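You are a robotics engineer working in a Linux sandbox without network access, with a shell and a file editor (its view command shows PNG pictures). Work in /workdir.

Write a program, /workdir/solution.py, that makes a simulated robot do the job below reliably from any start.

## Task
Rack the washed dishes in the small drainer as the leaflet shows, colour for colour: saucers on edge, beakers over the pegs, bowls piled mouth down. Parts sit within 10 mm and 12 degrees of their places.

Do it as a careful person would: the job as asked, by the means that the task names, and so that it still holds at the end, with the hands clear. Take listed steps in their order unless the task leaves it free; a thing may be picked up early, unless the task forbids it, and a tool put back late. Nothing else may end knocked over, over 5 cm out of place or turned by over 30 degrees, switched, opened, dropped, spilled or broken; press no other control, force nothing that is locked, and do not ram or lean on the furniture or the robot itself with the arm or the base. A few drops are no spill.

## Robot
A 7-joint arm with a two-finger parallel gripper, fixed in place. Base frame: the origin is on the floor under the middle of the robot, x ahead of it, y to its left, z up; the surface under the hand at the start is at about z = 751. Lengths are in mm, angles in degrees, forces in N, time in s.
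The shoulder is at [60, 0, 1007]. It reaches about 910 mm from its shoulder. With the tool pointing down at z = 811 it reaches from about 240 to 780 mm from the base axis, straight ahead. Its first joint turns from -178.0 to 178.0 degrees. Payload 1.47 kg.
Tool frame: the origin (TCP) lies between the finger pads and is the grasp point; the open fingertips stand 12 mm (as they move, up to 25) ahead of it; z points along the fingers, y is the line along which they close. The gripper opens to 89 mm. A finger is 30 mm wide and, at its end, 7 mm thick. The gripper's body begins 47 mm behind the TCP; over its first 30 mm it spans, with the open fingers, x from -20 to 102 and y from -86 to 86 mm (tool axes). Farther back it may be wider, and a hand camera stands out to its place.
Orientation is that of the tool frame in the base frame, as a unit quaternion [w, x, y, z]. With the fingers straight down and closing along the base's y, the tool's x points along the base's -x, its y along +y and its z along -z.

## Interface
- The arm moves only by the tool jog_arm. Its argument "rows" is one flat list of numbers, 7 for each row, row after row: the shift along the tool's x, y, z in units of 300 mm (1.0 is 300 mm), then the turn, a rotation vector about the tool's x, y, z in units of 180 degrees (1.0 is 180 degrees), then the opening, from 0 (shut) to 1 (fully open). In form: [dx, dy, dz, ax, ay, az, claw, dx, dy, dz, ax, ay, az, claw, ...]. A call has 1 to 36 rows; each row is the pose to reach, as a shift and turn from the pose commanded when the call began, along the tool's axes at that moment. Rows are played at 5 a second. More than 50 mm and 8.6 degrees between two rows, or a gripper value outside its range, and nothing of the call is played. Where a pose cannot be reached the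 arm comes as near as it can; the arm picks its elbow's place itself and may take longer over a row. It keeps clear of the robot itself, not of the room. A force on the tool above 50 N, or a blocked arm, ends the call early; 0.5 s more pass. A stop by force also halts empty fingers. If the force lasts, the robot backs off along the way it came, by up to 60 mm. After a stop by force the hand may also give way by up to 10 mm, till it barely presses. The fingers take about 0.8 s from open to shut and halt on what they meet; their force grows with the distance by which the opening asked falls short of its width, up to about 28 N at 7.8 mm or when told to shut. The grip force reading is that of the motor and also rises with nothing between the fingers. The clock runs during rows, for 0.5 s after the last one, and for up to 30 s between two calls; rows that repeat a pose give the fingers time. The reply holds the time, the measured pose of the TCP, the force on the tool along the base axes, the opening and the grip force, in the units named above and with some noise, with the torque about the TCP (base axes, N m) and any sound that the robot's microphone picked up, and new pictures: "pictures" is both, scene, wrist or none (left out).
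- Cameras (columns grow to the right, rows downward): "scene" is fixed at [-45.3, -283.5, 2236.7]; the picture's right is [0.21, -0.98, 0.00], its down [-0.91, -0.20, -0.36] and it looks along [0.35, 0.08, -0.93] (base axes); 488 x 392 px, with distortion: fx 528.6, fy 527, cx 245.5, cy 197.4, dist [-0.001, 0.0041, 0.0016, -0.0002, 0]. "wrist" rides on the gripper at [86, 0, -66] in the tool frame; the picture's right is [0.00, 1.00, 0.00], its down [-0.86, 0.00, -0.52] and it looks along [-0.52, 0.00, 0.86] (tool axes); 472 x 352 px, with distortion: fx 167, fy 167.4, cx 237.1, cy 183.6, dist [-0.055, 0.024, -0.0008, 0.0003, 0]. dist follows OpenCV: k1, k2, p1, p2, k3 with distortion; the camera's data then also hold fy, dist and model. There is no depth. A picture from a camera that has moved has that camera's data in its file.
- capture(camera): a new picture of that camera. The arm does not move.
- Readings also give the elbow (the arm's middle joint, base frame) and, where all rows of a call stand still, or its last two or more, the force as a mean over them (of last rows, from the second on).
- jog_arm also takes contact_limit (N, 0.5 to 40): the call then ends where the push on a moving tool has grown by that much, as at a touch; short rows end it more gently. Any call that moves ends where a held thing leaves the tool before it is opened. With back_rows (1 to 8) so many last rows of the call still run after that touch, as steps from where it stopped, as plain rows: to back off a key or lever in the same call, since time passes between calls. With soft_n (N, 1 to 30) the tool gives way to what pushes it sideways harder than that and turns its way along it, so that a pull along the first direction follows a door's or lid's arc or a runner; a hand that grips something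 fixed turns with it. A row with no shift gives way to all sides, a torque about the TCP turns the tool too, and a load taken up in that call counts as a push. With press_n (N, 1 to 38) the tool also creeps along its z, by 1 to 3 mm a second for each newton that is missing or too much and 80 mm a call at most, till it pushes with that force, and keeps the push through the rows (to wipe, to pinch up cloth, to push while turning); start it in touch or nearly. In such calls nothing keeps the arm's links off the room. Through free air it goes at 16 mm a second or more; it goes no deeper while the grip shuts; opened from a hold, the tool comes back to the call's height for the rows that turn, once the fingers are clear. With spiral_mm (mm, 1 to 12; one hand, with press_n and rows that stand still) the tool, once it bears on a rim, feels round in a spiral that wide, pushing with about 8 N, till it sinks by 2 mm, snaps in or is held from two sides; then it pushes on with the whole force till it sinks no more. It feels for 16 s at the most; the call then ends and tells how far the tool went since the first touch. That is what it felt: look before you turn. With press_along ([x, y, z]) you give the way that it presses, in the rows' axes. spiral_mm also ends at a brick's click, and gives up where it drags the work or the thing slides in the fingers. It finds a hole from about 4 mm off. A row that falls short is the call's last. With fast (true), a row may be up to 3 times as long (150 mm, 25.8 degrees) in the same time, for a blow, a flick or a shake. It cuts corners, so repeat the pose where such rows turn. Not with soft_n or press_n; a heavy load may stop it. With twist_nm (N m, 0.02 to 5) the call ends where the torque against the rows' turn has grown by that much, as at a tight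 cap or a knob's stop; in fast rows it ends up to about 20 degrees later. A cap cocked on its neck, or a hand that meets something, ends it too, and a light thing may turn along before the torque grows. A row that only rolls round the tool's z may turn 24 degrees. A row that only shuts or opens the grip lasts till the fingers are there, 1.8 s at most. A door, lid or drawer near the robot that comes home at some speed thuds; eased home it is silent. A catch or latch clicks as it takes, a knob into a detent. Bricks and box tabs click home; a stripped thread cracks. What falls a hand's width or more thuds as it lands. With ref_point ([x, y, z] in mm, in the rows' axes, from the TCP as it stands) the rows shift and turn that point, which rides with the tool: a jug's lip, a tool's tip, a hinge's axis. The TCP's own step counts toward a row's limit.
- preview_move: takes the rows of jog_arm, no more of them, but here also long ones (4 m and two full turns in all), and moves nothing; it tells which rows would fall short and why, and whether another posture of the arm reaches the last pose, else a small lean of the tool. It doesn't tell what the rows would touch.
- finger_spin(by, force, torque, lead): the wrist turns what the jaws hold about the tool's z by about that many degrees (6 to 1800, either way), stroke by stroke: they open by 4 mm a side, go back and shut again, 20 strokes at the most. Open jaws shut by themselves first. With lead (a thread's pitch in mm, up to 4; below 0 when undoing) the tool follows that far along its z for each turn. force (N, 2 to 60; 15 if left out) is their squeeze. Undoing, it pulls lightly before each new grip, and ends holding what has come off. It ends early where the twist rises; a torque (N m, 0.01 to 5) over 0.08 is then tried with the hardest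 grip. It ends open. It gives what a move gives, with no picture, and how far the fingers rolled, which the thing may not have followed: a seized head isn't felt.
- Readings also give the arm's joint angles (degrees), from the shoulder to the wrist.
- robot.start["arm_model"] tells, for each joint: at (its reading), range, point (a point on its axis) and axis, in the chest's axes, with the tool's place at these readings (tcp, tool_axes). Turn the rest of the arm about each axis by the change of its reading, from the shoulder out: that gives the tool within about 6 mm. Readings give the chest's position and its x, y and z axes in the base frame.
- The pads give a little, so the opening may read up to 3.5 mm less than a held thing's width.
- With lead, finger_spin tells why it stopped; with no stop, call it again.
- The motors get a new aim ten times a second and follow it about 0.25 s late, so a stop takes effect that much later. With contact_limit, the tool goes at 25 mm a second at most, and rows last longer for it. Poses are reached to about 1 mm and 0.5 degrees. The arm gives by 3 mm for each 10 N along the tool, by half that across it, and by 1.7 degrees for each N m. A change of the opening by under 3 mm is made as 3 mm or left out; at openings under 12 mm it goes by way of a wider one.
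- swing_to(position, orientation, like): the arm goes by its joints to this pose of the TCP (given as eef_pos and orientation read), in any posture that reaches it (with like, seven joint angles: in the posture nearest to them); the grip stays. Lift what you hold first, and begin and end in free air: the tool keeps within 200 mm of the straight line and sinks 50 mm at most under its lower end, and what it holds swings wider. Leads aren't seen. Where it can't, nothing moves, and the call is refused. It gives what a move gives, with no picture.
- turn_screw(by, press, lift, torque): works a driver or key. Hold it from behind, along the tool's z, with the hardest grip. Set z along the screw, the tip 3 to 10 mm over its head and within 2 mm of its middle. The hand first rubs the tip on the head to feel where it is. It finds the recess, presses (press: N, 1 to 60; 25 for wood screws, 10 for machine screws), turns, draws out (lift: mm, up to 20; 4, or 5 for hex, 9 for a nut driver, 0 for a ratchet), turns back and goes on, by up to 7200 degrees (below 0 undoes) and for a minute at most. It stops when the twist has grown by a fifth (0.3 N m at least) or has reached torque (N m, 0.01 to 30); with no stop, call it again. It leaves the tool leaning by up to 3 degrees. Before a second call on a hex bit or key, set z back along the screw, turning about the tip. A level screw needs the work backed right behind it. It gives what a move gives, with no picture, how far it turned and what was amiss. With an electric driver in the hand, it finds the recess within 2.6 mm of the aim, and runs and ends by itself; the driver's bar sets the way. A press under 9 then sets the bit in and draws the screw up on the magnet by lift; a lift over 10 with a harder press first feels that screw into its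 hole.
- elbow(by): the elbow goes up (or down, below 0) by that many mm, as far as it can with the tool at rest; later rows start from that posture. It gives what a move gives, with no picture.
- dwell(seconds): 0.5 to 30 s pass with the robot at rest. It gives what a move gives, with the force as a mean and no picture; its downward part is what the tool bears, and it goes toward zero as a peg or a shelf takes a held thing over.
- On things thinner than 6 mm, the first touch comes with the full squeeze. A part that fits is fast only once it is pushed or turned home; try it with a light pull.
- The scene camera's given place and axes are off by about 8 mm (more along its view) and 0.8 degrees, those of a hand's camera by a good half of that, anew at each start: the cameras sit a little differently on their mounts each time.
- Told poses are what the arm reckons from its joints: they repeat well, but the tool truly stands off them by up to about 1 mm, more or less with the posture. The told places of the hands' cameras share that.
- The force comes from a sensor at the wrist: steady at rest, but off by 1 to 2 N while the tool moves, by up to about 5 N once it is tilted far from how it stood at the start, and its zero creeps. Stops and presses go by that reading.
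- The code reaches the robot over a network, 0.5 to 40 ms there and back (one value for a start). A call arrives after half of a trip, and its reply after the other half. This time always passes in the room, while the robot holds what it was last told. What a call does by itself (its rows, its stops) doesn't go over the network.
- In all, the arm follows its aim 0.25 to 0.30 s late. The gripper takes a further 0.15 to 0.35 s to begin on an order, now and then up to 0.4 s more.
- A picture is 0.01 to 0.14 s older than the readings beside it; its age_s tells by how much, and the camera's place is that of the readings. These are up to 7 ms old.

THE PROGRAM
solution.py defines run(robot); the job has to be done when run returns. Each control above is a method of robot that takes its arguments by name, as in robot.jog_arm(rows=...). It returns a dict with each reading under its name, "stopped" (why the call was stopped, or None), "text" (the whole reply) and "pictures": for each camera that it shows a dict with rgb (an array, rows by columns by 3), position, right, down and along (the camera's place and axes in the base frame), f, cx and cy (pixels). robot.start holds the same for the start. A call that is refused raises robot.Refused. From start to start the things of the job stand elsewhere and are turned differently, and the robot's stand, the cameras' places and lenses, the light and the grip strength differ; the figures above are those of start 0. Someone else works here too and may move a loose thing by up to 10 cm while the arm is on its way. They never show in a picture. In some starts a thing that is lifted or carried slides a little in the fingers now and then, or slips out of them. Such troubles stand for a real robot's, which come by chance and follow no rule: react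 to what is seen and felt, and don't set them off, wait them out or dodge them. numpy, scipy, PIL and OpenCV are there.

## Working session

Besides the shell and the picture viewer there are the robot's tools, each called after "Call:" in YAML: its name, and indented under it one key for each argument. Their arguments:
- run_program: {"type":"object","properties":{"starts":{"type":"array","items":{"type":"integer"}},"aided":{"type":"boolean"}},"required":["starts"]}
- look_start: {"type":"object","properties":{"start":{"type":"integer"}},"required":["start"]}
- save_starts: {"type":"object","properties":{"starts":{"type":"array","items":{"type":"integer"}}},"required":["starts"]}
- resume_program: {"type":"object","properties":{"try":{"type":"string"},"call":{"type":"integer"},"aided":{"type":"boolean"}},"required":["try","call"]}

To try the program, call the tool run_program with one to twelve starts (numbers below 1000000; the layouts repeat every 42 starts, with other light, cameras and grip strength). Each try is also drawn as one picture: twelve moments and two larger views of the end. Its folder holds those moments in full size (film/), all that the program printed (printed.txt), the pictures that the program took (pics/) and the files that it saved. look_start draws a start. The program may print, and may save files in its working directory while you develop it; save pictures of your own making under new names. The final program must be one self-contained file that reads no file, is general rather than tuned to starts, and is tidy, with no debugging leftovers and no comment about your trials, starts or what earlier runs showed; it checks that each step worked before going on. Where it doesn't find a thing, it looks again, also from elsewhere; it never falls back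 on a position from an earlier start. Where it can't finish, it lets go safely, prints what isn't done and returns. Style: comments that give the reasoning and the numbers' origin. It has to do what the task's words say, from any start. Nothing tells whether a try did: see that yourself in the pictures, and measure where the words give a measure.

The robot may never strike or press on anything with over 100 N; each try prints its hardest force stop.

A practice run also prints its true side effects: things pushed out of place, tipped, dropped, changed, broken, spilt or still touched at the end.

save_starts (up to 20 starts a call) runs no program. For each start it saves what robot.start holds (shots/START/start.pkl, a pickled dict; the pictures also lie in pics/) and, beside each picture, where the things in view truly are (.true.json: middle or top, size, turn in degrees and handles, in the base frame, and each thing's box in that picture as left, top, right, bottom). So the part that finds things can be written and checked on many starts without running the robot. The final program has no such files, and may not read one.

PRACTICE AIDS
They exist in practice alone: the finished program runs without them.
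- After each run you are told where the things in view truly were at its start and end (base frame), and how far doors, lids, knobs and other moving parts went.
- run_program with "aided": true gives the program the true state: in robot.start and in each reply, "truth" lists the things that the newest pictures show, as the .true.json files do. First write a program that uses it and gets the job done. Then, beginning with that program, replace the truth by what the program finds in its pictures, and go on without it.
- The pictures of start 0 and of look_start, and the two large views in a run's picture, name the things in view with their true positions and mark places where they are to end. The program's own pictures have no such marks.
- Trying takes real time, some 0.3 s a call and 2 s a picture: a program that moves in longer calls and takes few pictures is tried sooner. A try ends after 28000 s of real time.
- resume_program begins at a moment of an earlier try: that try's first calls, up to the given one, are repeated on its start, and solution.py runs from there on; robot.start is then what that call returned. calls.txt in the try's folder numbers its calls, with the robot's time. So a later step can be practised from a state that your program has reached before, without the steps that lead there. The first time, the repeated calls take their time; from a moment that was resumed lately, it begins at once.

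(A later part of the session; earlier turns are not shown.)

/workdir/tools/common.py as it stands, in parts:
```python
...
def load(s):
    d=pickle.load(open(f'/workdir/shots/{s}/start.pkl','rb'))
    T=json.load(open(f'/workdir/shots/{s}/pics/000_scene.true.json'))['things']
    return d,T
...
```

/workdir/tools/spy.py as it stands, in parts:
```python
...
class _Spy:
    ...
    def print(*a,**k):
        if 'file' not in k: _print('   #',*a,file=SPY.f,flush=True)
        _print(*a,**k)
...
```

```bash
cd /workdir && cat src/p3_arm.py src/p4_plan.py
```

```text
# ---------------------------------------------------------------- the arm

FULL_GAP, MAX_ROWS, ROW_UNIT = 88.9, 36, 300  # from the interface's description
DOWN = np.diag([1.0, -1.0, -1.0])  # fingers down, camera on the far side: the wrist's mid-range


def tip_ahead(gap):
    """How far the fingertips stand ahead of the TCP.

    They swing on 55 mm links, which gives the stated 12 mm open and 25 mm at most.
    """
    return np.sqrt(55 ** 2 - (gap / 2 - 9) ** 2) - 30


def block(*sections):
    """Corners of a body between two cross-sections, each (x from, x to, y from, y to, z)."""
    return np.array([[[(x, y, z) for x in (x0, x1)] for y in (y0, y1)]
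                     for x0, x1, y0, y1, z in sections], float)


def finger_blocks(gap):
    """Both fingers in the tool frame: pad, knuckle and links, as the hand's camera shows them."""
    side, tip = gap / 2, tip_ahead(gap)
    sections = [(-15, 15, side, side + 7, tip), (-15, 15, side, side + 14, tip - 38),
                (-17, 17, side, side + 38, tip - 52), (-20, 20, 8, 58, -90)]
    return [block(*pair) * (1, mirror, 1)
            for pair in zip(sections, sections[1:]) for mirror in (1, -1)]


def hand_points(gap):
    """Points that fill the hand, in the tool frame. Body and camera have their stated size."""
    body = [block((-20, 102, -50, 50, -47), (-45, 105, -55, 55, -110)),
            block((-45, 45, -45, 45, -110), (-45, 45, -45, 45, -250))]
    points = []
    for blocks, spacing in ((finger_blocks(gap), 6), (body, 12)):
        for filled in blocks:
            for _ in range(3):
                filled = np.moveaxis(dotted(*filled, spacing), 0, 2)
            points.append(filled.reshape(-1, 3))
    return np.vstack(points)


class Setback(Exception):
    """A step didn't work out; the job looks at things afresh and tries again."""


@contextmanager
def noted():
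    """Tell of a setback, and carry on."""
    try:
        yield
    except Setback as setback:
        print("Setback:", setback)


class Kinematics:
    """The arm's own model, to choose poses that it reaches with room to spare."""

    def __init__(self, start):
        model = start["arm_model"]
        chest = Pose(start["chest position"], np.transpose(start["chest axes"]))
        self.at = np.array(model["at"])
        self.range = np.array(model["range"])
        self.points = chest.out(model["point"])
        self.axes = np.array([chest.R @ unit(axis) for axis in model["axis"]])
        self.tool = Pose(chest.out(model["tcp"]), chest.R @ np.transpose(model["tool_axes"]))
        self.shoulder = self.points[0]

    def forward(self, joints):
        """The tool's pose, and a point and the axis of each joint."""
        turns = Rotation.from_rotvec(self.axes * np.radians(joints - self.at)[:, None]).as_matrix()
        link, points, axes = Pose(np.zeros(3), np.eye(3)), [], []
        for point, axis, R in zip(self.points, self.axes, turns):
            points.append(link.out(point))
            axes.append(link.R @ axis)
            link = Pose(link.out(point - R @ point), link.R @ R)
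        return Pose(link.out(self.tool.p), link.R @ self.tool.R), np.array(points), np.array(axes)

    def posture(self, pose):
        """Joint angles for a pose with the elbow up (third joint at 0), or None."""
        # Damped Newton steps from a half-bent arm that faces the wrist; 300 mm count as a radian.
        wrist = pose.p - 200 * pose.R[:, 2] - self.shoulder
        roll = (heading(wrist) - heading(pose.R[:, 0]) + 180) % 360 - 180
        joints = np.array([heading(wrist), 10, 0, 100, 0, 60, roll])
        for _ in range(40):
            tool, points, axes = self.forward(joints)
            miss = np.r_[(pose.p - tool.p) / 300,
                         Rotation.from_matrix(pose.R @ tool.R.T).as_rotvec()]
            if np.linalg.norm(miss) < 2e-3:
                joints[6] = (joints[6] + 180) % 360 - 180
                return joints
            J = np.vstack([np.cross(axes, tool.p - points).T / 300, axes.T])
            J[:, 2] = 0
            change = J.T @ np.linalg.solve(J @ J.T + 1e-3 * np.eye(6), miss)
            joints += np.degrees(change) * min(1, 0.4 / np.abs(change).max())
        return None

    def spare(self, pose):
        """Degrees that the tightest joint has left at a pose; below 0 if out of reach."""
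        joints = self.posture(pose)
        if joints is None:
            return -90.0
        # Short of the joints' own ends, the arm is at full stretch with its fourth
        # joint near 20, and up against the camera's mast with its first near 118.
        return min(np.min(joints - self.range[:, 0]), np.min(self.range[:, 1] - joints),
                   joints[3] - 25, 2 * (118 - joints[0]))


class Arm:
    """Moves given as base-frame poses, on top of jog_arm's relative rows.

    pose and gap are as read; aim and opening are as commanded.
    """

    def __init__(self, robot):
        self.robot = robot
        self.model = Kinematics(robot.start)
        self.opening = robot.start["finger_gap"]
        self._take(robot.start)
        self.aim = self.pose

    def _take(self, reply):
        self.reading = reply
        self.gap = reply["finger_gap"]
        self.pose = Pose(reply["eef_pos"],
                         Rotation.from_quat(np.roll(reply["orientation"], -1)).as_matrix())

    def _call(self, control, **arguments):
        try:
            self._take(control(**arguments))
        except self.robot.Refused as refusal:
            raise Setback(str(refusal)) from refusal

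    def _rows(self, poses):
        rows = []
        for pose in poses:
            rotation = Rotation.from_matrix(self.aim.R.T @ pose.R).as_rotvec()
            rows += [*self.aim.into(pose.p) / ROW_UNIT, *rotation / np.pi,
                     min(self.opening / FULL_GAP, 1)]
        return [float(value) for value in rows]

    def _play(self, poses, **options):
        """Play poses as rows. True if the arm got through them."""
        for first in range(0, len(poses), MAX_ROWS):
            chunk = poses[first:first + MAX_ROWS]
            self._call(self.robot.jog_arm, rows=self._rows(chunk), **options)
            # Rows count from the commanded pose, which isn't told. After a
            # whole call it is the last row, give or take what the reading
            # shows; after a stop the reading is all there is.
            miss = self.pose.p - chunk[-1].p
            twist = Rotation.from_matrix(chunk[-1].R.T @ self.pose.R).as_rotvec()
            if (self.reading["stopped"] or np.linalg.norm(miss) > 5
                    or np.linalg.norm(twist) > np.radians(3)):
                self.aim = self.pose
                return False
            self.aim = Pose(chunk[-1].p + 0.4 * miss,
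                            chunk[-1].R @ Rotation.from_rotvec(0.4 * twist).as_matrix())
        return True

    def split(self, pose):
        """Bearing from the shoulder, lean and spin: blending these never winds the wrist up."""
        bearing = heading(pose.p - self.model.shoulder)
        R = turn(Z, -bearing) @ pose.R
        lean = tipping(-Z, R[:, 2])
        spin = heading(Rotation.from_rotvec(-lean).apply(R[:, 0]))
        return np.r_[pose.p, bearing, lean, spin]

    def line(self, start, end, step):
        """Rows from start to end, eased at both ends so that a load isn't jerked.

        They are step mm and 7 degrees apart at most, within jog_arm's 50 and 8.6.
        """
        a, b = self.split(start), self.split(end)
        if start.near(end, np.inf, 30):  # a small turn takes the short way, wound up or not
            b[7] += 360 * round((a[7] - b[7]) / 360)

        def blend(share):
            v = a + (b - a) * share
            return Pose(v[:3], turn(Z, v[3]) @ Rotation.from_rotvec(v[4:7]).as_matrix()
                        @ turn(Z, v[7]) @ DOWN)

        marks = Rotation.from_matrix([blend(share).R for share in np.linspace(0, 1, 9)])
        turning = 8 * np.degrees((marks[:-1].inv() * marks[1:]).magnitude().max())
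        count = int(1.35 * max(np.linalg.norm(end.p - start.p) / step, turning / 7)) + 1
        shares = np.arange(1, count + 1) / count
        return [blend(s - 0.35 * np.sin(2 * np.pi * s) / (2 * np.pi)) for s in shares]

    def _lines(self, way, step):
        return [pose for leg in zip((self.aim, *way), way) for pose in self.line(*leg, step)]

    def could_reach(self, *way):
        """Whether the arm would get through the poses, by the robot's own preview."""
        poses = self._lines(way, 40)
        thinned = poses[::-(len(poses) // MAX_ROWS + 1)][::-1]
        try:
            preview = self.robot.preview_move(rows=self._rows(thinned))
        except self.robot.Refused:
            return False
        return "would fall short" not in preview["text"]

    def reach(self, *way, step=40, rest=0, **options):
        """Go through the poses in straight lines. True if nothing stopped the arm."""
        return self._play(self._lines(way, step) + [way[-1]] * rest, **options)

    def move(self, *way, **options):
        if not self.reach(*way, **options):
            raise Setback(self.reading["stopped"] or "the arm fell short of its aim")

    def grip(self, opening):
        """Set the fingers; the repeated rows cover their late start."""
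        self.opening = opening
        self._play([self.aim] * 3)

    def swing(self, pose):
        """Go to a pose by the joints, into the elbow-up posture."""
        joints = self.model.posture(pose)
        if joints is None:
            raise Setback("no posture reaches that pose")
        self._call(self.robot.swing_to, position=pose.p.tolist(), like=joints.tolist(),
                   orientation=np.roll(Rotation.from_matrix(pose.R).as_quat(), 1).tolist())
        self.aim = self.pose

    def straighten(self):
        """Left to itself, the elbow wanders sideways and down until the shoulder locks."""
        if abs(self.reading["joint angles"][2]) > 40:
            with suppress(Setback):  # refused next to the mast; it can wait for the next look
                self.swing(self.aim)


# ---------------------------------------------------------------- planning

def arch(foot, along, width, height):
    """Points on a wire that is bent into an upturned U."""
    bend = [foot + (height - width / 2) * Z + width / 2 * (x * along + y * Z)
            for x, y, _ in spokes(64)[:33]]
    return np.vstack([bend] + [dotted(end, end * (1, 1, 0), 4) for end in (bend[0], bend[-1])])


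class Obstacles:
    """What the hand and its load have to keep clear of."""

    def __init__(self, drainer, dishes):
        self.drainer = drainer
        wires = ([arch(np.array([x, PEG_ROW, 0]), X, PEG_WIDTH, PEG_HEIGHT) for x in PEGS]
                 + [arch(np.array([x, HOOP_ROW, 0]), Y, HOOP_WIDTH, HOOP_HEIGHT) for x in HOOPS])
        self.tree = cKDTree(np.vstack([drainer.out(np.vstack(wires))]
                                      + [dish.skin for dish in dishes]))

    def room(self, points):
        """The least distance of the points from wires and dishes, up to 20 mm."""
        low = points[points[:, 2] < self.tree.maxes[2] + 20]
        return self.tree.query(low, distance_upper_bound=20)[0].min(initial=20)

    def headroom(self, points):
        """The points' least height over the drainer's plate or, beside it, the trays' floor."""
        local = self.drainer.into(points)
        over_plate = np.all(np.abs(local[:, :2]) < np.add(PLATE_HALF, 3), axis=1)
        return np.min(local[:, 2] - np.where(over_plate, 0, TRAY_FLOOR))

    def leeway(self, points):
        """How well the points keep before or above big rack and leaflet: 0 touches, 1 is ample."""
        x, y, z = self.drainer.into(points).T
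        leeway = np.where(x > 0, (RACK_FRONT - y) / RACK_OVERHANG, (LEAFLET_FRONT - y) / 18)
        return leeway[z < RACK_TOP].min(initial=np.inf)

    def way(self, arm, start, goal, body):
        """Up, across and down, as high as it takes for body (in the tool frame) to pass.

        The margins cover the trays' 13 mm rims and a load that slides in the fingers.
        """
        for height in min(start.p[2], goal.p[2]) + np.arange(0, 260, 10):
            across = [pose.at_height(max(pose.p[2], height)) for pose in (start, goal)]
            if all(self.headroom(swept) > 40 and self.room(swept) > 18 and self.leeway(swept) > 0.9
                   for swept in (pose.out(body) for pose in across + arm.line(*across, 25))):
                break
        return across + [goal]


def grips(shape):
    """Ways to hold a dish, as poses of the tool in the dish's frame; the soundest first."""
    if shape is SAUCER:
        # Too wide for the fingers, so by its wall, whose middle lies 3.5 mm inside the
        # outline. With the tips 19 mm in from the rim, the lower one just clears the tray.
        (r0, h0), (r1, h1) = shape.wall
        inward = unit([r0 - r1, 0, h0 - h1])
        rim = Pose([r1, 0, h1], axes_along(inward, -Y))
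        return [Pose(rim.out([0, 3.5, 19 - tip_ahead(5)]), rim.R)]
    if shape is BOWL:
        # By its foot ring, the tips' lowest corner 1 mm short of the bowl's shoulder.
        return [Pose((shape.wall[0][1] - 1 - 15 * np.sin(np.radians(lean))) * Z, turn(Y, lean))
                .backed(tip_ahead(40)) for lean in (0, 10, 20)]
    # A beaker round its narrow end, 20 mm from its middle; leaning adds reach.
    holds = [(lean, abs(lean) / 5 - 20) for lean in (0, 10, 20, 30, 45, 60, -20, -35)]
    # One that has fallen over, also across its middle or from its mouth.
    holds += [*product((90, -90, 70, -110, 110), (0, -20, 15)), (-135, 10)]
    # The tips pass that point by 14 mm; by 8 where it lies, to stay over the tray's rim.
    return [Pose(along * Z, turn(Y, lean)).backed(tip_ahead(58) - (14 if abs(lean) < 45 else 8))
            for lean, along in holds]


def stances(arm, dish, grip, obstacles):
    """(comfort, pose) for this grip all round the dish, the handiest first.

    Comfort is 1 with 8 mm of room round the hand, 15 degrees left in every
    joint, and ample leeway at the back.
    """
    frame, lead, hand = dish.frame(), dish.shape.lead, hand_points(dish.shape.opening)
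    options = []
    for spin in range(0, 360, 15):
        spun = Pose(frame.p, frame.R @ turn(Z, spin))
        pose = Pose(spun.out(grip.p), spun.R @ grip.R)
        roll = abs(arm.split(pose)[7])
        # The wrist keeps 45 degrees of its roll for the way, and the fingers point downward.
        # The hand's blocks are generous, so their corners may dip 8 mm into the ground.
        if roll > 135 or pose.R[2, 2] > -0.3 or obstacles.headroom(pose.out(hand)) < -8:
            continue
        room = min(obstacles.room(pose.backed(back).out(hand)) for back in (0, lead / 2, lead))
        spare = min(arm.model.spare(pose), arm.model.spare(pose.shifted(110 * Z)))
        comfort = min(room / 8, spare / 15, obstacles.leeway(pose.out(hand)))
        if comfort > 0.3:
            # With comfort enough, steep fingers and an unwound wrist decide.
            merit = min(comfort, 1.5) - 2 * pose.R[2, 2] - roll / 300
            options.append((merit, comfort, pose))
    return [option[1:] for option in sorted(options, key=lambda option: -option[0])]


def plans(arm, dish, places, obstacles):
    """(pose to take the dish, pose to put it, place): the comfortable ones, then the tight ones."""
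    tight = []
    for grip in grips(dish.shape):
        takes = stances(arm, dish, grip, obstacles)
        for place in places if takes else ():
            for comfort, put in stances(arm, place, grip, obstacles)[:2]:
                for ease, take in takes:
                    if min(ease, comfort) >= 0.9:
                        yield take, put, place
                    else:
                        tight.append((min(ease, comfort), take, put, place))
    yield from (plan[1:] for plan in sorted(tight, key=lambda plan: -plan[0]))
```

```bash
cd /workdir && cat src/p5_job.py
```

```text
# ---------------------------------------------------------------- the job

TOUCH = 4  # twice what the force reading is off by while the tool moves
ATTEMPTS = 6  # at one place, before the job goes on without it
# Where to look for dishes, in the drainer's frame: a patchwork of the camera's field of
# view. It begins beside the drainer, where washed things would be put.
LOOKOUTS = [(-330, 30), (330, 30), (0, 0), (330, 230), (0, 220), (-330, 230), (560, 30), (-560, 30)]


class Job:
    def __init__(self, robot):
        self.robot = robot
        self.arm = Arm(robot)
        self.mount = np.zeros(6)  # of the hand's camera, see View
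        self.drainer = None
        self.dishes = []  # as last seen, racked or not; without the one in the hand
        self.failed_grips = []
        self.doubted = []  # measured dishes that the look before the grip didn't bear out
        self.vacated = []  # spots on the trays from which dishes were taken
        # Each search is made from a little aside, so that glare doesn't hide a dish twice.
        self.asides = cycle([0 * X, 50 * X, -50 * Y, -50 * X, 30 * Y])

    # ------------------------------------------------------------ getting about

    def over(self, spot, lean=0, side=0):
        """The hand pointing at a spot from 250 mm, which is well over all dishes."""
        bearing = turn(Z, heading(spot - self.arm.model.shoulder))
        return Pose(spot, bearing @ turn(X, side) @ turn(Y, -lean) @ DOWN).backed(250)

    def way(self, start, goal, dishes, load=None):
        """A clear way for the hand and its load, which is a dish in the tool's frame."""
        body = hand_points(load.shape.opening if load else max(self.arm.gap, self.arm.opening))
        if load:
            body = np.vstack([body, load.skin])
        return Obstacles(self.drainer, dishes).way(self.arm, start, goal, body)

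    def travel(self, goal, load=None):
        # Two rows of rest cover the arm's lag and a picture's age.
        self.arm.move(*self.way(self.arm.aim, goal, self.dishes, load), rest=2)

    def picture(self):
        picture = self.robot.capture(camera="wrist")["pictures"]["wrist"]
        return HandView(picture, self.mount, self.arm.pose, self.arm.gap)

    def look(self, spot):
        """Two pictures of a spot, 30 degrees apart, which give depth."""
        arm = self.arm
        options = []
        # A lean of 15 puts the camera straight over the spot; the joints may ask for another.
        for aside, lean in product((0, -15, 15, -30, 30), (15, 0, 30, 45)):
            pair = sorted((self.over(spot, lean, aside + side) for side in (-15, 15)),
                          key=lambda pose: np.linalg.norm(pose.p - arm.aim.p))
            spare = min(map(arm.model.spare, pair))
            if spare > 8:
                options.append((min(spare, 25) - (abs(aside) + abs(lean - 15)) / 3, pair))
        for _, pair in sorted(options, key=lambda option: -option[0]):
            if arm.could_reach(*self.way(arm.aim, pair[0], self.dishes), pair[1]):
                break
        else:
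            raise Setback("the camera can't be brought to where it has to look")
        views = []
        for pose in pair:
            self.travel(pose)
            views.append(self.picture())
            arm.straighten()
        return views

    def withdraw(self):
        """Rise clear of everything, and take up a fresh posture over the drainer."""
        home = self.over(self.drainer.p)
        self.arm.reach(self.arm.aim.at_height(home.p[2]), step=25)
        if self.arm.pose.p[2] > home.p[2] - 60:  # a swing may sink by 50 mm
            self.arm.swing(home)

    # ------------------------------------------------------------ finding the drainer

    def ring_hints(self):
        """Places that may be the drainer's ring: first from the start, then from round about."""
        height = COUNTER + PLATE_HEIGHT + RING_HEIGHT
        views = [View(picture) for picture in self.robot.start["pictures"].values()]
        for bearing in (None, 0, 55, 110, -55, -110):
            if bearing is not None:
                with noted():
                    self.arm.swing(self.over(500 * level(bearing) + height * Z, lean=15))
                views = [self.picture(),
                         View(self.robot.capture(camera="scene")["pictures"]["scene"])]
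            rings = [ring for view in views for ring in find_rings(view, height)]
            for contrast, place in sorted(rings, key=lambda ring: -ring[0])[:2]:
                if contrast > 0.3:  # black on steel, even when blurred
                    yield place

    def measure_drainer(self, ring):
        """Find the drainer's pose and the camera's mount from the plate's holes."""
        self.arm.swing(self.over(ring))
        self.arm.move(self.over(ring).shifted(-70 * Z), rest=1)  # near enough to make out holes
        match = match_holes(self.picture(), ring)
        if match is None:
            raise Setback("no perforated plate lies round that ring")
        guess, sightings = match[0], []
        stand = guess.out([20, -10, 165 if self.dishes else 125])  # 60 mm over saucers, or hoops
        # Rolling the hand tells the mount's error from the drainer's place; tilting does
        # the same for their heights.
        for z, x in ((-Z, Y), (0.4 * Y - Z, Y), (-Z, X + 0.3 * Y), (-0.45 * X - Z, Y),
                     (0.45 * X - Z, Y), (-Z, 0.3 * Y - X)):
            if self.arm.reach(Pose(stand, guess.R @ axes_along(z, x)), rest=1):
                view = self.picture()
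                match = match_holes(view, guess.out(RING))
                if match and match[0].near(guess, 40, 10):
                    sightings.append((view, *match[1:]))
        # A sighting may be a row of holes off; the others then have to agree without it.
        # Fewer than four would agree in any case, as the mount takes up their difference.
        for count in range(len(sightings), 3, -1):
            results = [calibrate(chosen, guess) for chosen in combinations(sightings, count)]
            drainer, mount, miss = min(results, key=lambda result: result[2])
            if miss < 1.5:  # the arm's stated 1 mm makes one pixel here, a row of holes nine
                self.drainer, self.mount = drainer, mount
                return
        raise Setback("the pictures of the drainer don't agree")

    def find_drainer(self):
        for ring in self.ring_hints():
            with noted():
                self.measure_drainer(ring)
                return
        raise Setback("the small drainer wasn't found")

    # ------------------------------------------------------------ keeping track of the dishes

    @property
    def places(self):
        return [Dish(shape, colour, self.drainer.out(middle), self.drainer.R @ axis)
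                for shape, colour, middle, axis in LEAFLET]

    def others(self, dish):
        return [other for other in self.dishes if other is not dish]

    def missing(self, name):
        """Whether the leaflet shows more such dishes than are on the list."""
        return sum(p.name == name for p in self.places) > sum(d.name == name for d in self.dishes)

    def unlisted(self, dish, within):
        return not any(dish.near(other, within, np.inf) for other in self.dishes)

    def overlaps(self, dish):
        """Whether a listed dish of another shape fills that space; only like shapes nest."""
        return any(other.shape is not dish.shape and np.linalg.norm(other.middle - dish.middle) < 30
                   for other in self.dishes)

    def filled(self, place):
        return any(dish.near(place, *IN_PLACE) for dish in self.dishes)

    def loose(self, name, skip):
        """Such a dish that is out of place: the nearest to the drainer, after skipping some."""
        places = self.places
        dishes = [dish for dish in self.dishes
                  if dish.name == name and not any(dish.near(place, *IN_PLACE) for place in places)]
        if not dishes:
            raise Setback(f"no loose {name} is in sight")
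        dishes.sort(key=lambda dish: np.linalg.norm(dish.middle - self.drainer.p))
        return dishes[skip % len(dishes)]

    def settled(self, dish):
        """A dish that is flat on a tray or the counter within a measurement's error stands so."""
        heights = self.drainer.p[2] + dish.shape.height / 2 + np.array([TRAY_FLOOR, -PLATE_HEIGHT])
        height = heights[np.argmin(np.abs(heights - dish.middle[2]))]
        flat = dish.at([*dish.middle[:2], height], dish.shape.resting * Z)
        return flat if dish.near(flat, 5, 5) else dish

    def track(self, dishes, views):
        """Follow listed dishes in new views. Those that are gone are struck off, and returned."""
        gone = []
        for dish in dishes:
            self.dishes = self.others(dish)
            seen, shown, share = fit(dish, views, self.dishes, slack=(5,) * 6, reach=5)
            if shown < IN_VIEW:  # what is hidden stays as it was last seen
                self.dishes.append(dish)
            elif share > BORNE_OUT:
                self.dishes.append(self.settled(seen))
            else:
                gone.append(dish)
        return gone

    def adopt(self, guesses, views, least=BORNE_OUT + 0.05):
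        """List what the views bear out of these guesses. Among many, chance fits better."""
        finds = [recognise(guess, views, self.dishes)
                 for guess in guesses if self.unlisted(guess, 40)]
        ground = Obstacles(self.drainer, [])
        for dish, share in sorted(finds, key=lambda find: -find[1]):
            if (share > least and self.missing(dish.name) and self.unlisted(dish, 40)
                    and (share > BEYOND_DOUBT or not self.overlaps(dish))
                    and self.drainer.into(dish.middle)[1] < RACK_FRONT  # not the big rack's own
                    and ground.headroom(dish.skin) > -16):  # a saucer sinks 13 mm into the well
                self.dishes.append(self.settled(dish))

    def survey(self, spot, any_way_up=False):
        """Look at a spot, and bring the list of the dishes round it up to date."""
        ground = np.array([*spot[:2], self.drainer.p[2] + TRAY_FLOOR])
        views = self.look(ground + 20 * Z)
        nearby = [dish for dish in self.dishes
                  if np.linalg.norm(dish.middle - ground) < SEARCH - 40]
        gone = self.track(nearby, views)
        # Bowls come before the saucers that they might pass for, and from the pile's top down.
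        kinds = sorted(reversed(self.places), key=lambda place: place.shape.radius)
        for name, kind in {kind.name: kind for kind in kinds}.items():
            # A bowl may only seem gone because the next one, just found, has dropped onto it.
            lost = [dish for dish in gone if dish.name == name]
            self.track(lost, views)
            if not self.missing(name):
                continue
            guesses = [kind.at(middle, kind.shape.resting * Z)
                       for middle in seeds(kind.shape, kind.colour, views, ground)]
            if any_way_up:
                self.adopt(guesses, views, least=BEYOND_DOUBT)  # that spares the long search
                likeliest = [guess for guess in guesses if self.unlisted(guess, 60)][:3]
                guesses += [lying for guess in likeliest for lying in tumbled(guess)]
                guesses += [leaning for dish in lost for leaning in askew(dish)]
            if self.missing(name):
                self.adopt(guesses, views)
        return views

    def take_stock(self, any_way_up=False):
        """Look round the drainer until every dish is accounted for."""
        aside = next(self.asides)
        for spot in LOOKOUTS:
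            if len(self.dishes) < len(LEAFLET):
                with noted():
                    self.survey(self.drainer.out([*spot, 0] + aside), any_way_up)

    def inspect(self):
        """Look at the racked dishes, and at whether the drainer still stands where it stood."""
        views = self.survey(self.drainer.p, any_way_up=True)
        ring = self.drainer.out(RING)
        covered = any(np.linalg.norm(dish.middle - ring) < 70 for dish in self.dishes)
        if not covered and max(ring_seen(view, self.drainer) for view in views) < IN_VIEW:
            self.measure_drainer(ring)
            self.take_stock(any_way_up=True)

    # ------------------------------------------------------------ moving one dish

    def plan(self, dish, places):
        """The first plan that hasn't failed before and that the arm can follow, or None."""
        shape, others = dish.shape, self.others(dish)
        fresh = (plan for plan in plans(self.arm, dish, places, Obstacles(self.drainer, others))
                 if not any(plan[0].near(failed, 40, 25) for failed in self.failed_grips))
        for take, put, place in islice(fresh, 30):
            there = self.way(self.arm.aim, take.backed(shape.lead), self.dishes)
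            back = self.way(take, put.shifted(shape.drop * Z), others, dish.carried(take, ORIGIN))
            if self.arm.could_reach(*there, take, *back, put):
                return take, put, place
        return None

    def stopovers(self, dish):
        """Where a fallen beaker can be laid with its foot toward the robot, for a better grip."""
        if dish.shape is not BEAKER or angle_between(dish.axis, -Z) < 45:
            return []
        obstacles = Obstacles(self.drainer, self.others(dish))
        # On its side, its middle is 30 mm up and its axis rises by the wall's taper.
        lying = [dish.at(spot + 30 * Z,
                         level(heading(spot - self.arm.model.shoulder) + aside) + 0.1 * Z)
                 for aside in (0, -40, 40, -80, 80) for spot in self.vacated[-3:]]
        return [place for place in lying
                if obstacles.room(place.skin) > 8 and not dish.near(place, 30, 30)]

    def holding(self, shape):
        return shape.held[0] < self.arm.gap < shape.held[1]

    def pick(self, dish, take):
        """Grip the dish. Gives it in the tool's frame."""
        arm, shape = self.arm, dish.shape
        arm.opening = shape.opening
        try:
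            self.travel(take.backed(shape.lead))
        except Setback:
            self.failed_grips.append(take)
            arm.reach(arm.aim.shifted(shape.drop * Z))  # off whatever the hand has met
            raise
        # It may have been moved meanwhile, or still be moving. One picture gives no depth,
        # so it only confirms the place, or shifts it by what two measurements can differ.
        seen, _, share = fit(dish, [self.picture()], self.others(dish),
                             slack=(5, 5, 0.3, 0.3, 0.3, 0.3), reach=6)
        if share < BORNE_OUT or not seen.near(dish, 4, 5):
            if not any(dish.near(doubted, 3, 5) for doubted in self.doubted):
                self.doubted.append(dish)
                raise Setback(f"the {dish.name} doesn't show where it was")
            seen = dish  # measured in the same place again since: it is this picture that is poor
        take = take.shifted(seen.middle - dish.middle)
        arm.reach(take.backed(shape.lead), take, contact_limit=TOUCH + 1)
        if np.linalg.norm(arm.pose.p - take.p) > 5:
            self.failed_grips.append(take)
            arm.reach(take.backed(shape.lead), step=15)
            raise Setback(f"the fingers met something on their way to the {dish.name}")
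        arm.grip(0)
        if not self.holding(shape):
            self.failed_grips.append(take)
            self.release(shape)
            raise Setback(f"the fingers missed the {dish.name}")
        self.dishes = self.others(dish)
        if self.settled(dish) is not dish:
            self.vacated.append(dish.middle - shape.height / 2 * Z)
        return seen.carried(arm.pose, ORIGIN)

    def release(self, shape):
        """Open the fingers, and draw them slowly off the way they came."""
        self.arm.grip(shape.opening)
        self.arm.reach(self.arm.aim.backed(shape.lead), step=15)

    def look_in_hand(self, load):
        """Where the load sits in the hand by now: it may slide and swivel between the pads."""
        if not self.holding(load.shape):
            raise Setback(f"the {load.name} has slipped out")
        tool = self.arm.pose
        seen, _, share = fit(load.carried(ORIGIN, tool), [self.picture()], [],
                             slack=(4, 2, 6, 2, 6, 2), axes=tool.R, reach=16)
        # The fingers vouch that it is there, so less of its outline will do.
        return seen.carried(tool, ORIGIN) if share > BORNE_OUT - 0.1 else load

    def put(self, load, place, pose):
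        """Lower the load into its place until it bears, and let go of it if it sits right."""
        arm, shape = self.arm, load.shape
        # A saucer comes to rest with its foot against the hoop, 2 mm from the slot's middle.
        target = place.middle - (2 * place.axis if shape is SAUCER else 0)
        self.travel(pose.shifted(shape.drop * Z), load)
        for _ in range(3):
            load = self.look_in_hand(load)
            R = Rotation.from_rotvec(tipping(pose.R @ load.axis, place.axis)).as_matrix() @ pose.R
            pose = Pose(target - R @ load.middle, R)
            arm.move(pose.shifted((shape.drop - 10) * Z))
            arm.reach(pose.shifted(-IN_PLACE[0] * Z), contact_limit=TOUCH)
            load = self.look_in_hand(load)
            dish = load.carried(ORIGIN, arm.pose)
            if dish.near(place, *IN_PLACE):
                # The arm gives 0.3 mm a newton: 5 N more seat it, so it doesn't swing when freed.
                arm.reach(arm.aim.shifted(-1.5 * Z))
                self.release(shape)
                self.dishes.append(dish)
                return
            arm.move(arm.aim.at_height(pose.p[2] + shape.drop), step=15, rest=2)
        raise Setback(f"the {load.name} doesn't go down into its place")

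    def put_back(self, load, take):
        """Set the load down where it came from or, if the way is barred, on what is under it."""
        with noted():
            self.travel(take.shifted(load.shape.drop * Z), load)
        self.arm.reach(self.arm.aim.at_height(take.p[2] - IN_PLACE[0]), contact_limit=TOUCH)
        self.release(load.shape)

    def rack(self, place, skip):
        """Bring one dish to its place, and see how it stands there."""
        self.survey(self.loose(place.name, skip).middle)
        dish = self.loose(place.name, skip)
        # The beakers are all alike, so any free peg will do.
        pegs = [other for other in self.places if other.shape is BEAKER and not self.filled(other)]
        plan = (self.plan(dish, pegs if dish.shape is BEAKER else [place])
                or self.plan(dish, self.stopovers(dish)))
        if plan is None:
            self.failed_grips.clear()  # with none other left, they are worth a second try
            raise Setback(f"the hand can't get at the {dish.name} as it lies")
        take, put, place = plan
        load = self.pick(dish, take)
        try:
            self.put(load, place, put)
        except Setback:
            self.arm.grip(0)
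            if self.arm.gap > SAUCER.held[0]:  # something is still between the fingers
                self.put_back(load, take)
            raise
        self.failed_grips.clear()
        self.inspect()

    # ------------------------------------------------------------ all of them

    def next_place(self, attempts):
        """The number of the leaflet's first empty place that is still worth an attempt, or None."""
        places = self.places
        for number, place in enumerate(places):
            beneath = [other for other in places[:number] if other.shape is place.shape is BOWL]
            if (attempts[number] < ATTEMPTS and not self.filled(place)
                    and all(map(self.filled, beneath))):
                return number
        return None

    def recover(self):
        """See how things stand after a setback: under the hand, in the drainer, and round about."""
        with noted():
            self.survey(self.arm.pose.p, any_way_up=True)
        with noted():
            self.withdraw()
        with noted():
            self.inspect()
        self.take_stock(any_way_up=True)

    def undone(self):
        if self.drainer is None:
            return ["every dish"]
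        return [place.name for place in self.places if not self.filled(place)]

    def work(self):
        self.find_drainer()
        self.take_stock()
        attempts, fewest_left = [0] * len(LEAFLET), len(LEAFLET)
        while (number := self.next_place(attempts)) is not None:
            try:
                # After two attempts with one dish, its like gets a turn.
                self.rack(self.places[number], skip=attempts[number] // 2)
            except Setback as setback:
                print("Setback:", setback)
                self.recover()
            attempts[number] += 1
            if len(self.undone()) < fewest_left:
                # One dish fewer may have freed another that was hemmed in.
                fewest_left = len(self.undone())
                attempts = [0 if self.filled(place) else min(count, ATTEMPTS - 2)
                            for place, count in zip(self.places, attempts)]
        self.withdraw()


def run(robot):
    job = Job(robot)
    with noted():
        job.work()
    undone = job.undone()
    print(f"Not racked: {', '.join(undone)}." if undone else "All dishes are racked.")
```

```bash
cd /workdir && python - <<'E'
import json,glob,numpy as np
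for f in sorted(glob.glob('runs/038_start728600/pics/*_wrist.json'))[-18:]:
    d=json.load(open(f)); print(f[-14:], np.round(d['position']), np.round(d['along'],2), np.round(d['right'],2))
E
ls tools; cat tools/spy.py
```

```text
304_wrist.json [-144.  460.  848.] [ 0.65  0.44 -0.62] [0.19 0.7  0.69]
310_wrist.json [ 332.  356. 1009.] [-0.81 -0.01 -0.59] [ 0.53 -0.44 -0.72]
313_wrist.json [327. 356. 915.] [-0.8  0.  -0.6] [ 0.53 -0.44 -0.72]
319_wrist.json [ 241.  391. 1080.] [ 0.03 -0.38 -0.93] [ 0.78 -0.57  0.26]
321_wrist.json [ 377.  289. 1081.] [-0.36 -0.08 -0.93] [ 0.78 -0.57 -0.26]
324_wrist.json [ 153.  678. 1081.] [-0.25 -0.27 -0.93] [ 0.97 -0.01 -0.26]
327_wrist.json [ -16.  680. 1081.] [ 0.25 -0.28 -0.93] [ 0.97 -0.02  0.26]
333_wrist.json [ -84.  615. 1080.] [ 0.28 -0.25 -0.93] [0.96 0.09 0.26]
335_wrist.json [  85.  632. 1082.] [-0.22 -0.3  -0.93] [ 0.96  0.09 -0.26]
340_wrist.json [ 239.  389. 1081.] [ 0.04 -0.37 -0.93] [ 0.77 -0.57  0.26]
342_wrist.json [ 377.  289. 1082.] [-0.36 -0.08 -0.93] [ 0.78 -0.57 -0.26]
345_wrist.json [ 153.  677. 1081.] [-0.25 -0.28 -0.93] [ 0.97 -0.01 -0.26]
348_wrist.json [ -17.  679. 1082.] [ 0.25 -0.28 -0.93] [ 0.97 -0.01  0.26]
351_wrist.json [-72. 607. 847.] [ 0.75  0.25 -0.62] [0.36 0.62 0.69]
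356_wrist.json [ 362.  331. 1010.] [-0.81 -0.   -0.59] [ 0.53 -0.44 -0.73]
359_wrist.json [357. 332. 915.] [-0.8  0.  -0.6] [ 0.53 -0.44 -0.72]
366_wrist.json [ 377.  289. 1081.] [-0.36 -0.07 -0.93] [ 0.78 -0.57 -0.26]
368_wrist.json [ 240.  389. 1081.] [ 0.03 -0.37 -0.93] [ 0.78 -0.57  0.25]
cal.py
common.py
drop.py
drop2.py
ed.py
grid.py
hue.py
j0.py
knock.py
leaf.py
leaf2.py
leaf3.py
lib.py
mkset.py
moves.py
ortho.py
ov.py
plotj.py
prof.py
rep.py
ring.py
sauc.py
show.py
spy.py
t1.py
t10.py
t11.py
t12.py
t13.py
t14.py
t15.py
t16.py
t17.py
t18.py
t19.py
t2.py
t20.py
t21.py
t22.py
t23.py
t24.py
t3.py
t4.py
t5.py
t6.py
t7.py
t8.py
t9.py
tab.py
x1.py
x2.py
x3.py
x4.py
xleaf.py
xlib.py


# ---- development wrapper
import pickle as _pk
class _Spy:
    def __init__(s,robot):
        s._r=robot;s.start=robot.start;s.Refused=robot.Refused;s.log=[dict(robot.start,name='0',call='start')];s.n=0;s.f=open('trace.txt','w')
    def __getattr__(s,k):
        f=getattr(s._r,k)
        def g(**kw):
            r=f(**kw);s.n+=1
            s.log.append(dict(r,name=str(s.n),call=k,kw=kw))
            if 'eef_pos' in r:
                ex=[l for l in r['text'].split('\n') if l.split(':')[0] not in ('time_s','eef_pos','orientation','contact_force','moment','finger_gap','finger_force','joint angles','elbow','chest position','chest axes') and not l.startswith('joints allow') and 'mean' not in l]
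                print(s.n,k[:5],len(kw.get('rows',[]))//7,'t',r['time_s'],r['eef_pos'],'F',r['contact_force'],'gap',r['finger_gap'],r['finger_force'],'J',[int(j) for j in r['joint angles']],(r['stopped'] or '').replace('the force on the tool changed by as much as was asked; the commanded pose now lies on the row\'s line, as far along as the tool got','TOUCH'),*[e for e in ex if not r['stopped'] or r['stopped'] not in e],file=s.f,flush=True)
            else: print(s.n,k,kw.get('camera') or r['text'][-150:],file=s.f,flush=True)
            return r
        return g
_run=run
_print=print
def run(robot):
    global SPY,print
    SPY=_Spy(robot)
    def print(*a,**k):
        if 'file' not in k: _print('   #',*a,file=SPY.f,flush=True)
        _print(*a,**k)
    try: _run(SPY)
    finally: _pk.dump(SPY.log,open('log.pkl','wb'))
def dbg(*a): _print('   .',*a,file=SPY.f,flush=True)
import sys as _sys
_fit=fit
def fit(guess,views,others,**k):
    r=_fit(guess,views,others,**k);f=_sys._getframe(1);who=f.f_code.co_name;seen,shown,share=r
    if who=='track' and share<.7 and shown>.4: dbg('track',guess.name,_fmt(f.f_locals['self'],seen),round(shown,2),round(share,2))
    if who=='pick': dbg('hover',(seen.middle-guess.middle).round(1),round(shown,2),round(share,2))
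    if who=='look_in_hand': dbg('in hand',((seen.middle-guess.middle)@k['axes']).round(1),(np.degrees(tipping(guess.axis,seen.axis))@k['axes']).round(1),round(shown,2),round(share,2))
    return r
def _fmt(job,d): return job.drainer.into(d.middle).round(1).tolist(),(d.axis@job.drainer.R).round(2).tolist()
_settled=Job.settled
def _s(self,d):
    f=_sys._getframe(1)
    if f.f_code.co_name=='adopt': dbg('found',d.name,_fmt(self,d),round(f.f_locals['share'],2))
    return _settled(self,d)
Job.settled=_s
_cal=calibrate
def calibrate(s,g):
    r=_cal(s,g);dbg('cal',len(s),round(r[2],2));_pk.dump((r[0].p,r[0].R,r[1]),open('cal.pkl','wb'));return r
_rs=ring_seen
def ring_seen(v,d):
    r=_rs(v,d)
    if _sys._getframe(1).f_code.co_name!='match_holes': dbg('ring',round(r,2))
    return r
```

```bash
cd /workdir && cat src/p*.py tools/spy.py > solution.py && grep -l "near the robot's body" runs/*/printed.txt runs/*/trace.txt 2>/dev/null
```

```text
runs/038_start728600/printed.txt
```

Call:
run_program:
  starts: [728600]
  aided: true

```text
start 728600: the program ran to its end; ended at 453 s after 309 calls; force stops 0; side effects: none; picture: runs/039_start728600/film.png
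truly, at the start (base frame, mm): small steel drainer middle [307.0, 337.0, 785.0], turned -40.0 degrees; orange saucer middle [-26.0, 562.0, 757.0], turned -40.0 degrees; green saucer middle [82.0, 473.0, 757.0], turned 0.0 degrees; orange saucer middle [176.0, 587.0, 757.0], turned 40.0 degrees; green saucer middle [68.0, 676.0, 757.0], turned 80.0 degrees; blue beaker middle [611.0, 280.0, 784.0], turned -43.0 degrees; blue beaker middle [676.0, 220.0, 784.0], turned -18.0 degrees; blue beaker middle [741.0, 161.0, 784.0], turned 7.0 degrees; blue beaker middle [673.0, 87.0, 784.0], turned 32.0 degrees; white dip bowl middle [557.0, 180.0, 768.0], turned -43.0 degrees; red dip bowl middle [477.0, 110.0, 768.0], turned -43.0 degrees; yellow dip bowl middle [579.0, 24.0, 768.0], turned -43.0 degrees; cream tray middle [602.0, 140.0, 747.0], turned -43.0 degrees
truly, at the end (base frame, mm): small steel drainer middle [307.0, 337.0, 785.0], turned -40.0 degrees; orange saucer middle [223.0, 331.0, 808.0], turned -130.0 degrees; green saucer middle [194.0, 355.0, 808.0], turned -128.0 degrees; orange saucer middle [165.0, 380.0, 809.0], turned 47.0 degrees; green saucer middle [253.0, 307.0, 809.0], turned 49.0 degrees; blue beaker middle [244.0, 463.0, 804.0], turned 62.0 degrees; blue beaker middle [309.0, 407.0, 804.0], turned 103.0 degrees; blue beaker middle [441.0, 298.0, 804.0], turned 38.0 degrees; blue beaker middle [375.0, 353.0, 804.0], turned 32.0 degrees; white dip bowl middle [343.0, 237.0, 788.0], turned -11.0 degrees; red dip bowl middle [343.0, 237.0, 801.0], turned -11.0 degrees; yellow dip bowl middle [342.0, 236.0, 814.0], turned 2.0 degrees; grey tray middle [75.0, 574.0, 747.0], turned -40.0 degrees; cream tray middle [602.0, 140.0, 747.0],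 turned -43.0 degrees
Setback: the blue beaker doesn't show where it was
All dishes are racked.
```

```bash
cd /workdir && cat > solution.py <<'E'
def run(robot):
    print(robot.start["text"])
    r = robot.capture(camera="scene")
    r = robot.capture(camera="wrist")
    print(robot.dwell(seconds=0.5)["text"])
E
```

```text
(no output)
```

Call:
resume_program:
  try: "038_start728600"
  call: 290
  aided: true

```text
start 728600: the program ran to its end; ended at 426 s after 3 calls; force stops 0; side effects: none; picture: runs/040_start728600/film.png
truly, at the start (base frame, mm): small steel drainer middle [307.0, 337.0, 785.0], turned -40.0 degrees; orange saucer middle [-26.0, 562.0, 757.0], turned -40.0 degrees; green saucer middle [82.0, 473.0, 757.0], turned 0.0 degrees; orange saucer middle [176.0, 587.0, 757.0], turned 40.0 degrees; green saucer middle [68.0, 676.0, 757.0], turned 80.0 degrees; blue beaker middle [611.0, 280.0, 784.0], turned -43.0 degrees; blue beaker middle [676.0, 220.0, 784.0], turned -18.0 degrees; blue beaker middle [741.0, 161.0, 784.0], turned 7.0 degrees; blue beaker middle [673.0, 87.0, 784.0], turned 32.0 degrees; white dip bowl middle [557.0, 180.0, 768.0], turned -43.0 degrees; red dip bowl middle [477.0, 110.0, 768.0], turned -43.0 degrees; yellow dip bowl middle [579.0, 24.0, 768.0], turned -43.0 degrees; cream tray middle [602.0, 140.0, 747.0], turned -43.0 degrees
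truly, at the end (base frame, mm): small steel drainer middle [307.0, 337.0, 785.0], turned -40.0 degrees; orange saucer middle [223.0, 331.0, 808.0], turned -131.0 degrees; green saucer middle [194.0, 355.0, 808.0], turned -128.0 degrees; orange saucer middle [165.0, 380.0, 809.0], turned 47.0 degrees; green saucer middle [68.0, 676.0, 757.0], turned 80.0 degrees; blue beaker middle [243.0, 462.0, 804.0], turned 62.0 degrees; blue beaker middle [309.0, 407.0, 804.0], turned 103.0 degrees; blue beaker middle [441.0, 298.0, 804.0], turned 38.0 degrees; blue beaker middle [375.0, 353.0, 804.0], turned 32.0 degrees; white dip bowl middle [342.0, 236.0, 788.0], turned -11.0 degrees; red dip bowl middle [342.0, 237.0, 801.0], turned -25.0 degrees; yellow dip bowl middle [343.0, 237.0, 814.0], turned -13.0 degrees; grey tray middle [75.0, 574.0, 747.0], turned -40.0 degrees; sponge middle [-142.0, 799.0, 757.0]; fork middle [-237.0, 762.0, 751.0], turned -32.0 degrees; pink plate middle [13.0, 892.0, 758.0], turned -40.0 degrees
time_s: 424.6
eef_pos: [0.1, 620.0, 914.9]
orientation: [0.076, 0.595, 0.761, 0.248]
contact_force: [-1.0, -0.8, -2.8]
moment: [0.13, -0.2, -0.03]
finger_gap: 14.1
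finger_force: 0.0
joint angles: [110.9, 25.2, -8.8, 98.4, -32.3, 49.7, 19.0]
elbow: [6.0, 163.1, 1250.0]
joints allow a turn about the tool's z of: [40.0, -200.0]
chest position: [-0.1, -0.1, 1006.9]
chest axes: [[1.0, 0.0001, 0.0002], [-0.0001, 1.0, -0.0002], [-0.0002, 0.0002, 1.0]]
stops so far: 1
stopped in row 7: the arm was blocked (arm near the robot's body); the commanded pose is now the measured one
time_s: 425.6
eef_pos: [1.3, 622.0, 921.4]
orientation: [0.072, 0.597, 0.759, 0.251]
contact_force: [-0.5, 0.5, 0.2]
mean force: [-0.24, 0.48, 0.35]
moment: [-0.07, -0.03, -0.09]
finger_gap: 14.1
finger_force: 0.1
joint angles: [110.9, 24.8, -8.9, 98.1, -32.2, 49.7, 19.1]
elbow: [6.9, 162.1, 1250.9]
chest position: [0.1, -0.3, 1006.9]
chest axes: [[1.0, 0.0, 0.0], [0.0, 1.0, 0.0], [0.0, 0.0, 1.0]]
stops so far: 1
```

```bash
cd /workdir && ls runs/040_start728600/pics; python - <<'E'
import cv2,glob
fs=sorted(glob.glob('runs/040_start728600/pics/*.png'))
print(fs)
ims=[cv2.resize(cv2.imread(f),(900,720),interpolation=cv2.INTER_CUBIC) for f in fs[-2:]]
cv2.imwrite('/tmp/blk.png',cv2.hconcat(ims))
E
grep -h "blocked" runs/*/trace.txt runs/*/printed.txt | cut -c1-330 | head -30; grep -c "blocked" runs/*/trace.txt runs/*/printed.txt | grep -v ":0"
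```

```text
331_scene.json
331_scene.png
332_wrist.json
332_wrist.png
['runs/040_start728600/pics/331_scene.png', 'runs/040_start728600/pics/332_wrist.png']
Setback: stopped in row 7: the arm was blocked (arm near the robot's body); the commanded pose is now the measured one
stopped in row 7: the arm was blocked (arm near the robot's body); the commanded pose is now the measured one
runs/038_start728600/printed.txt:1
runs/040_start728600/printed.txt:1
```

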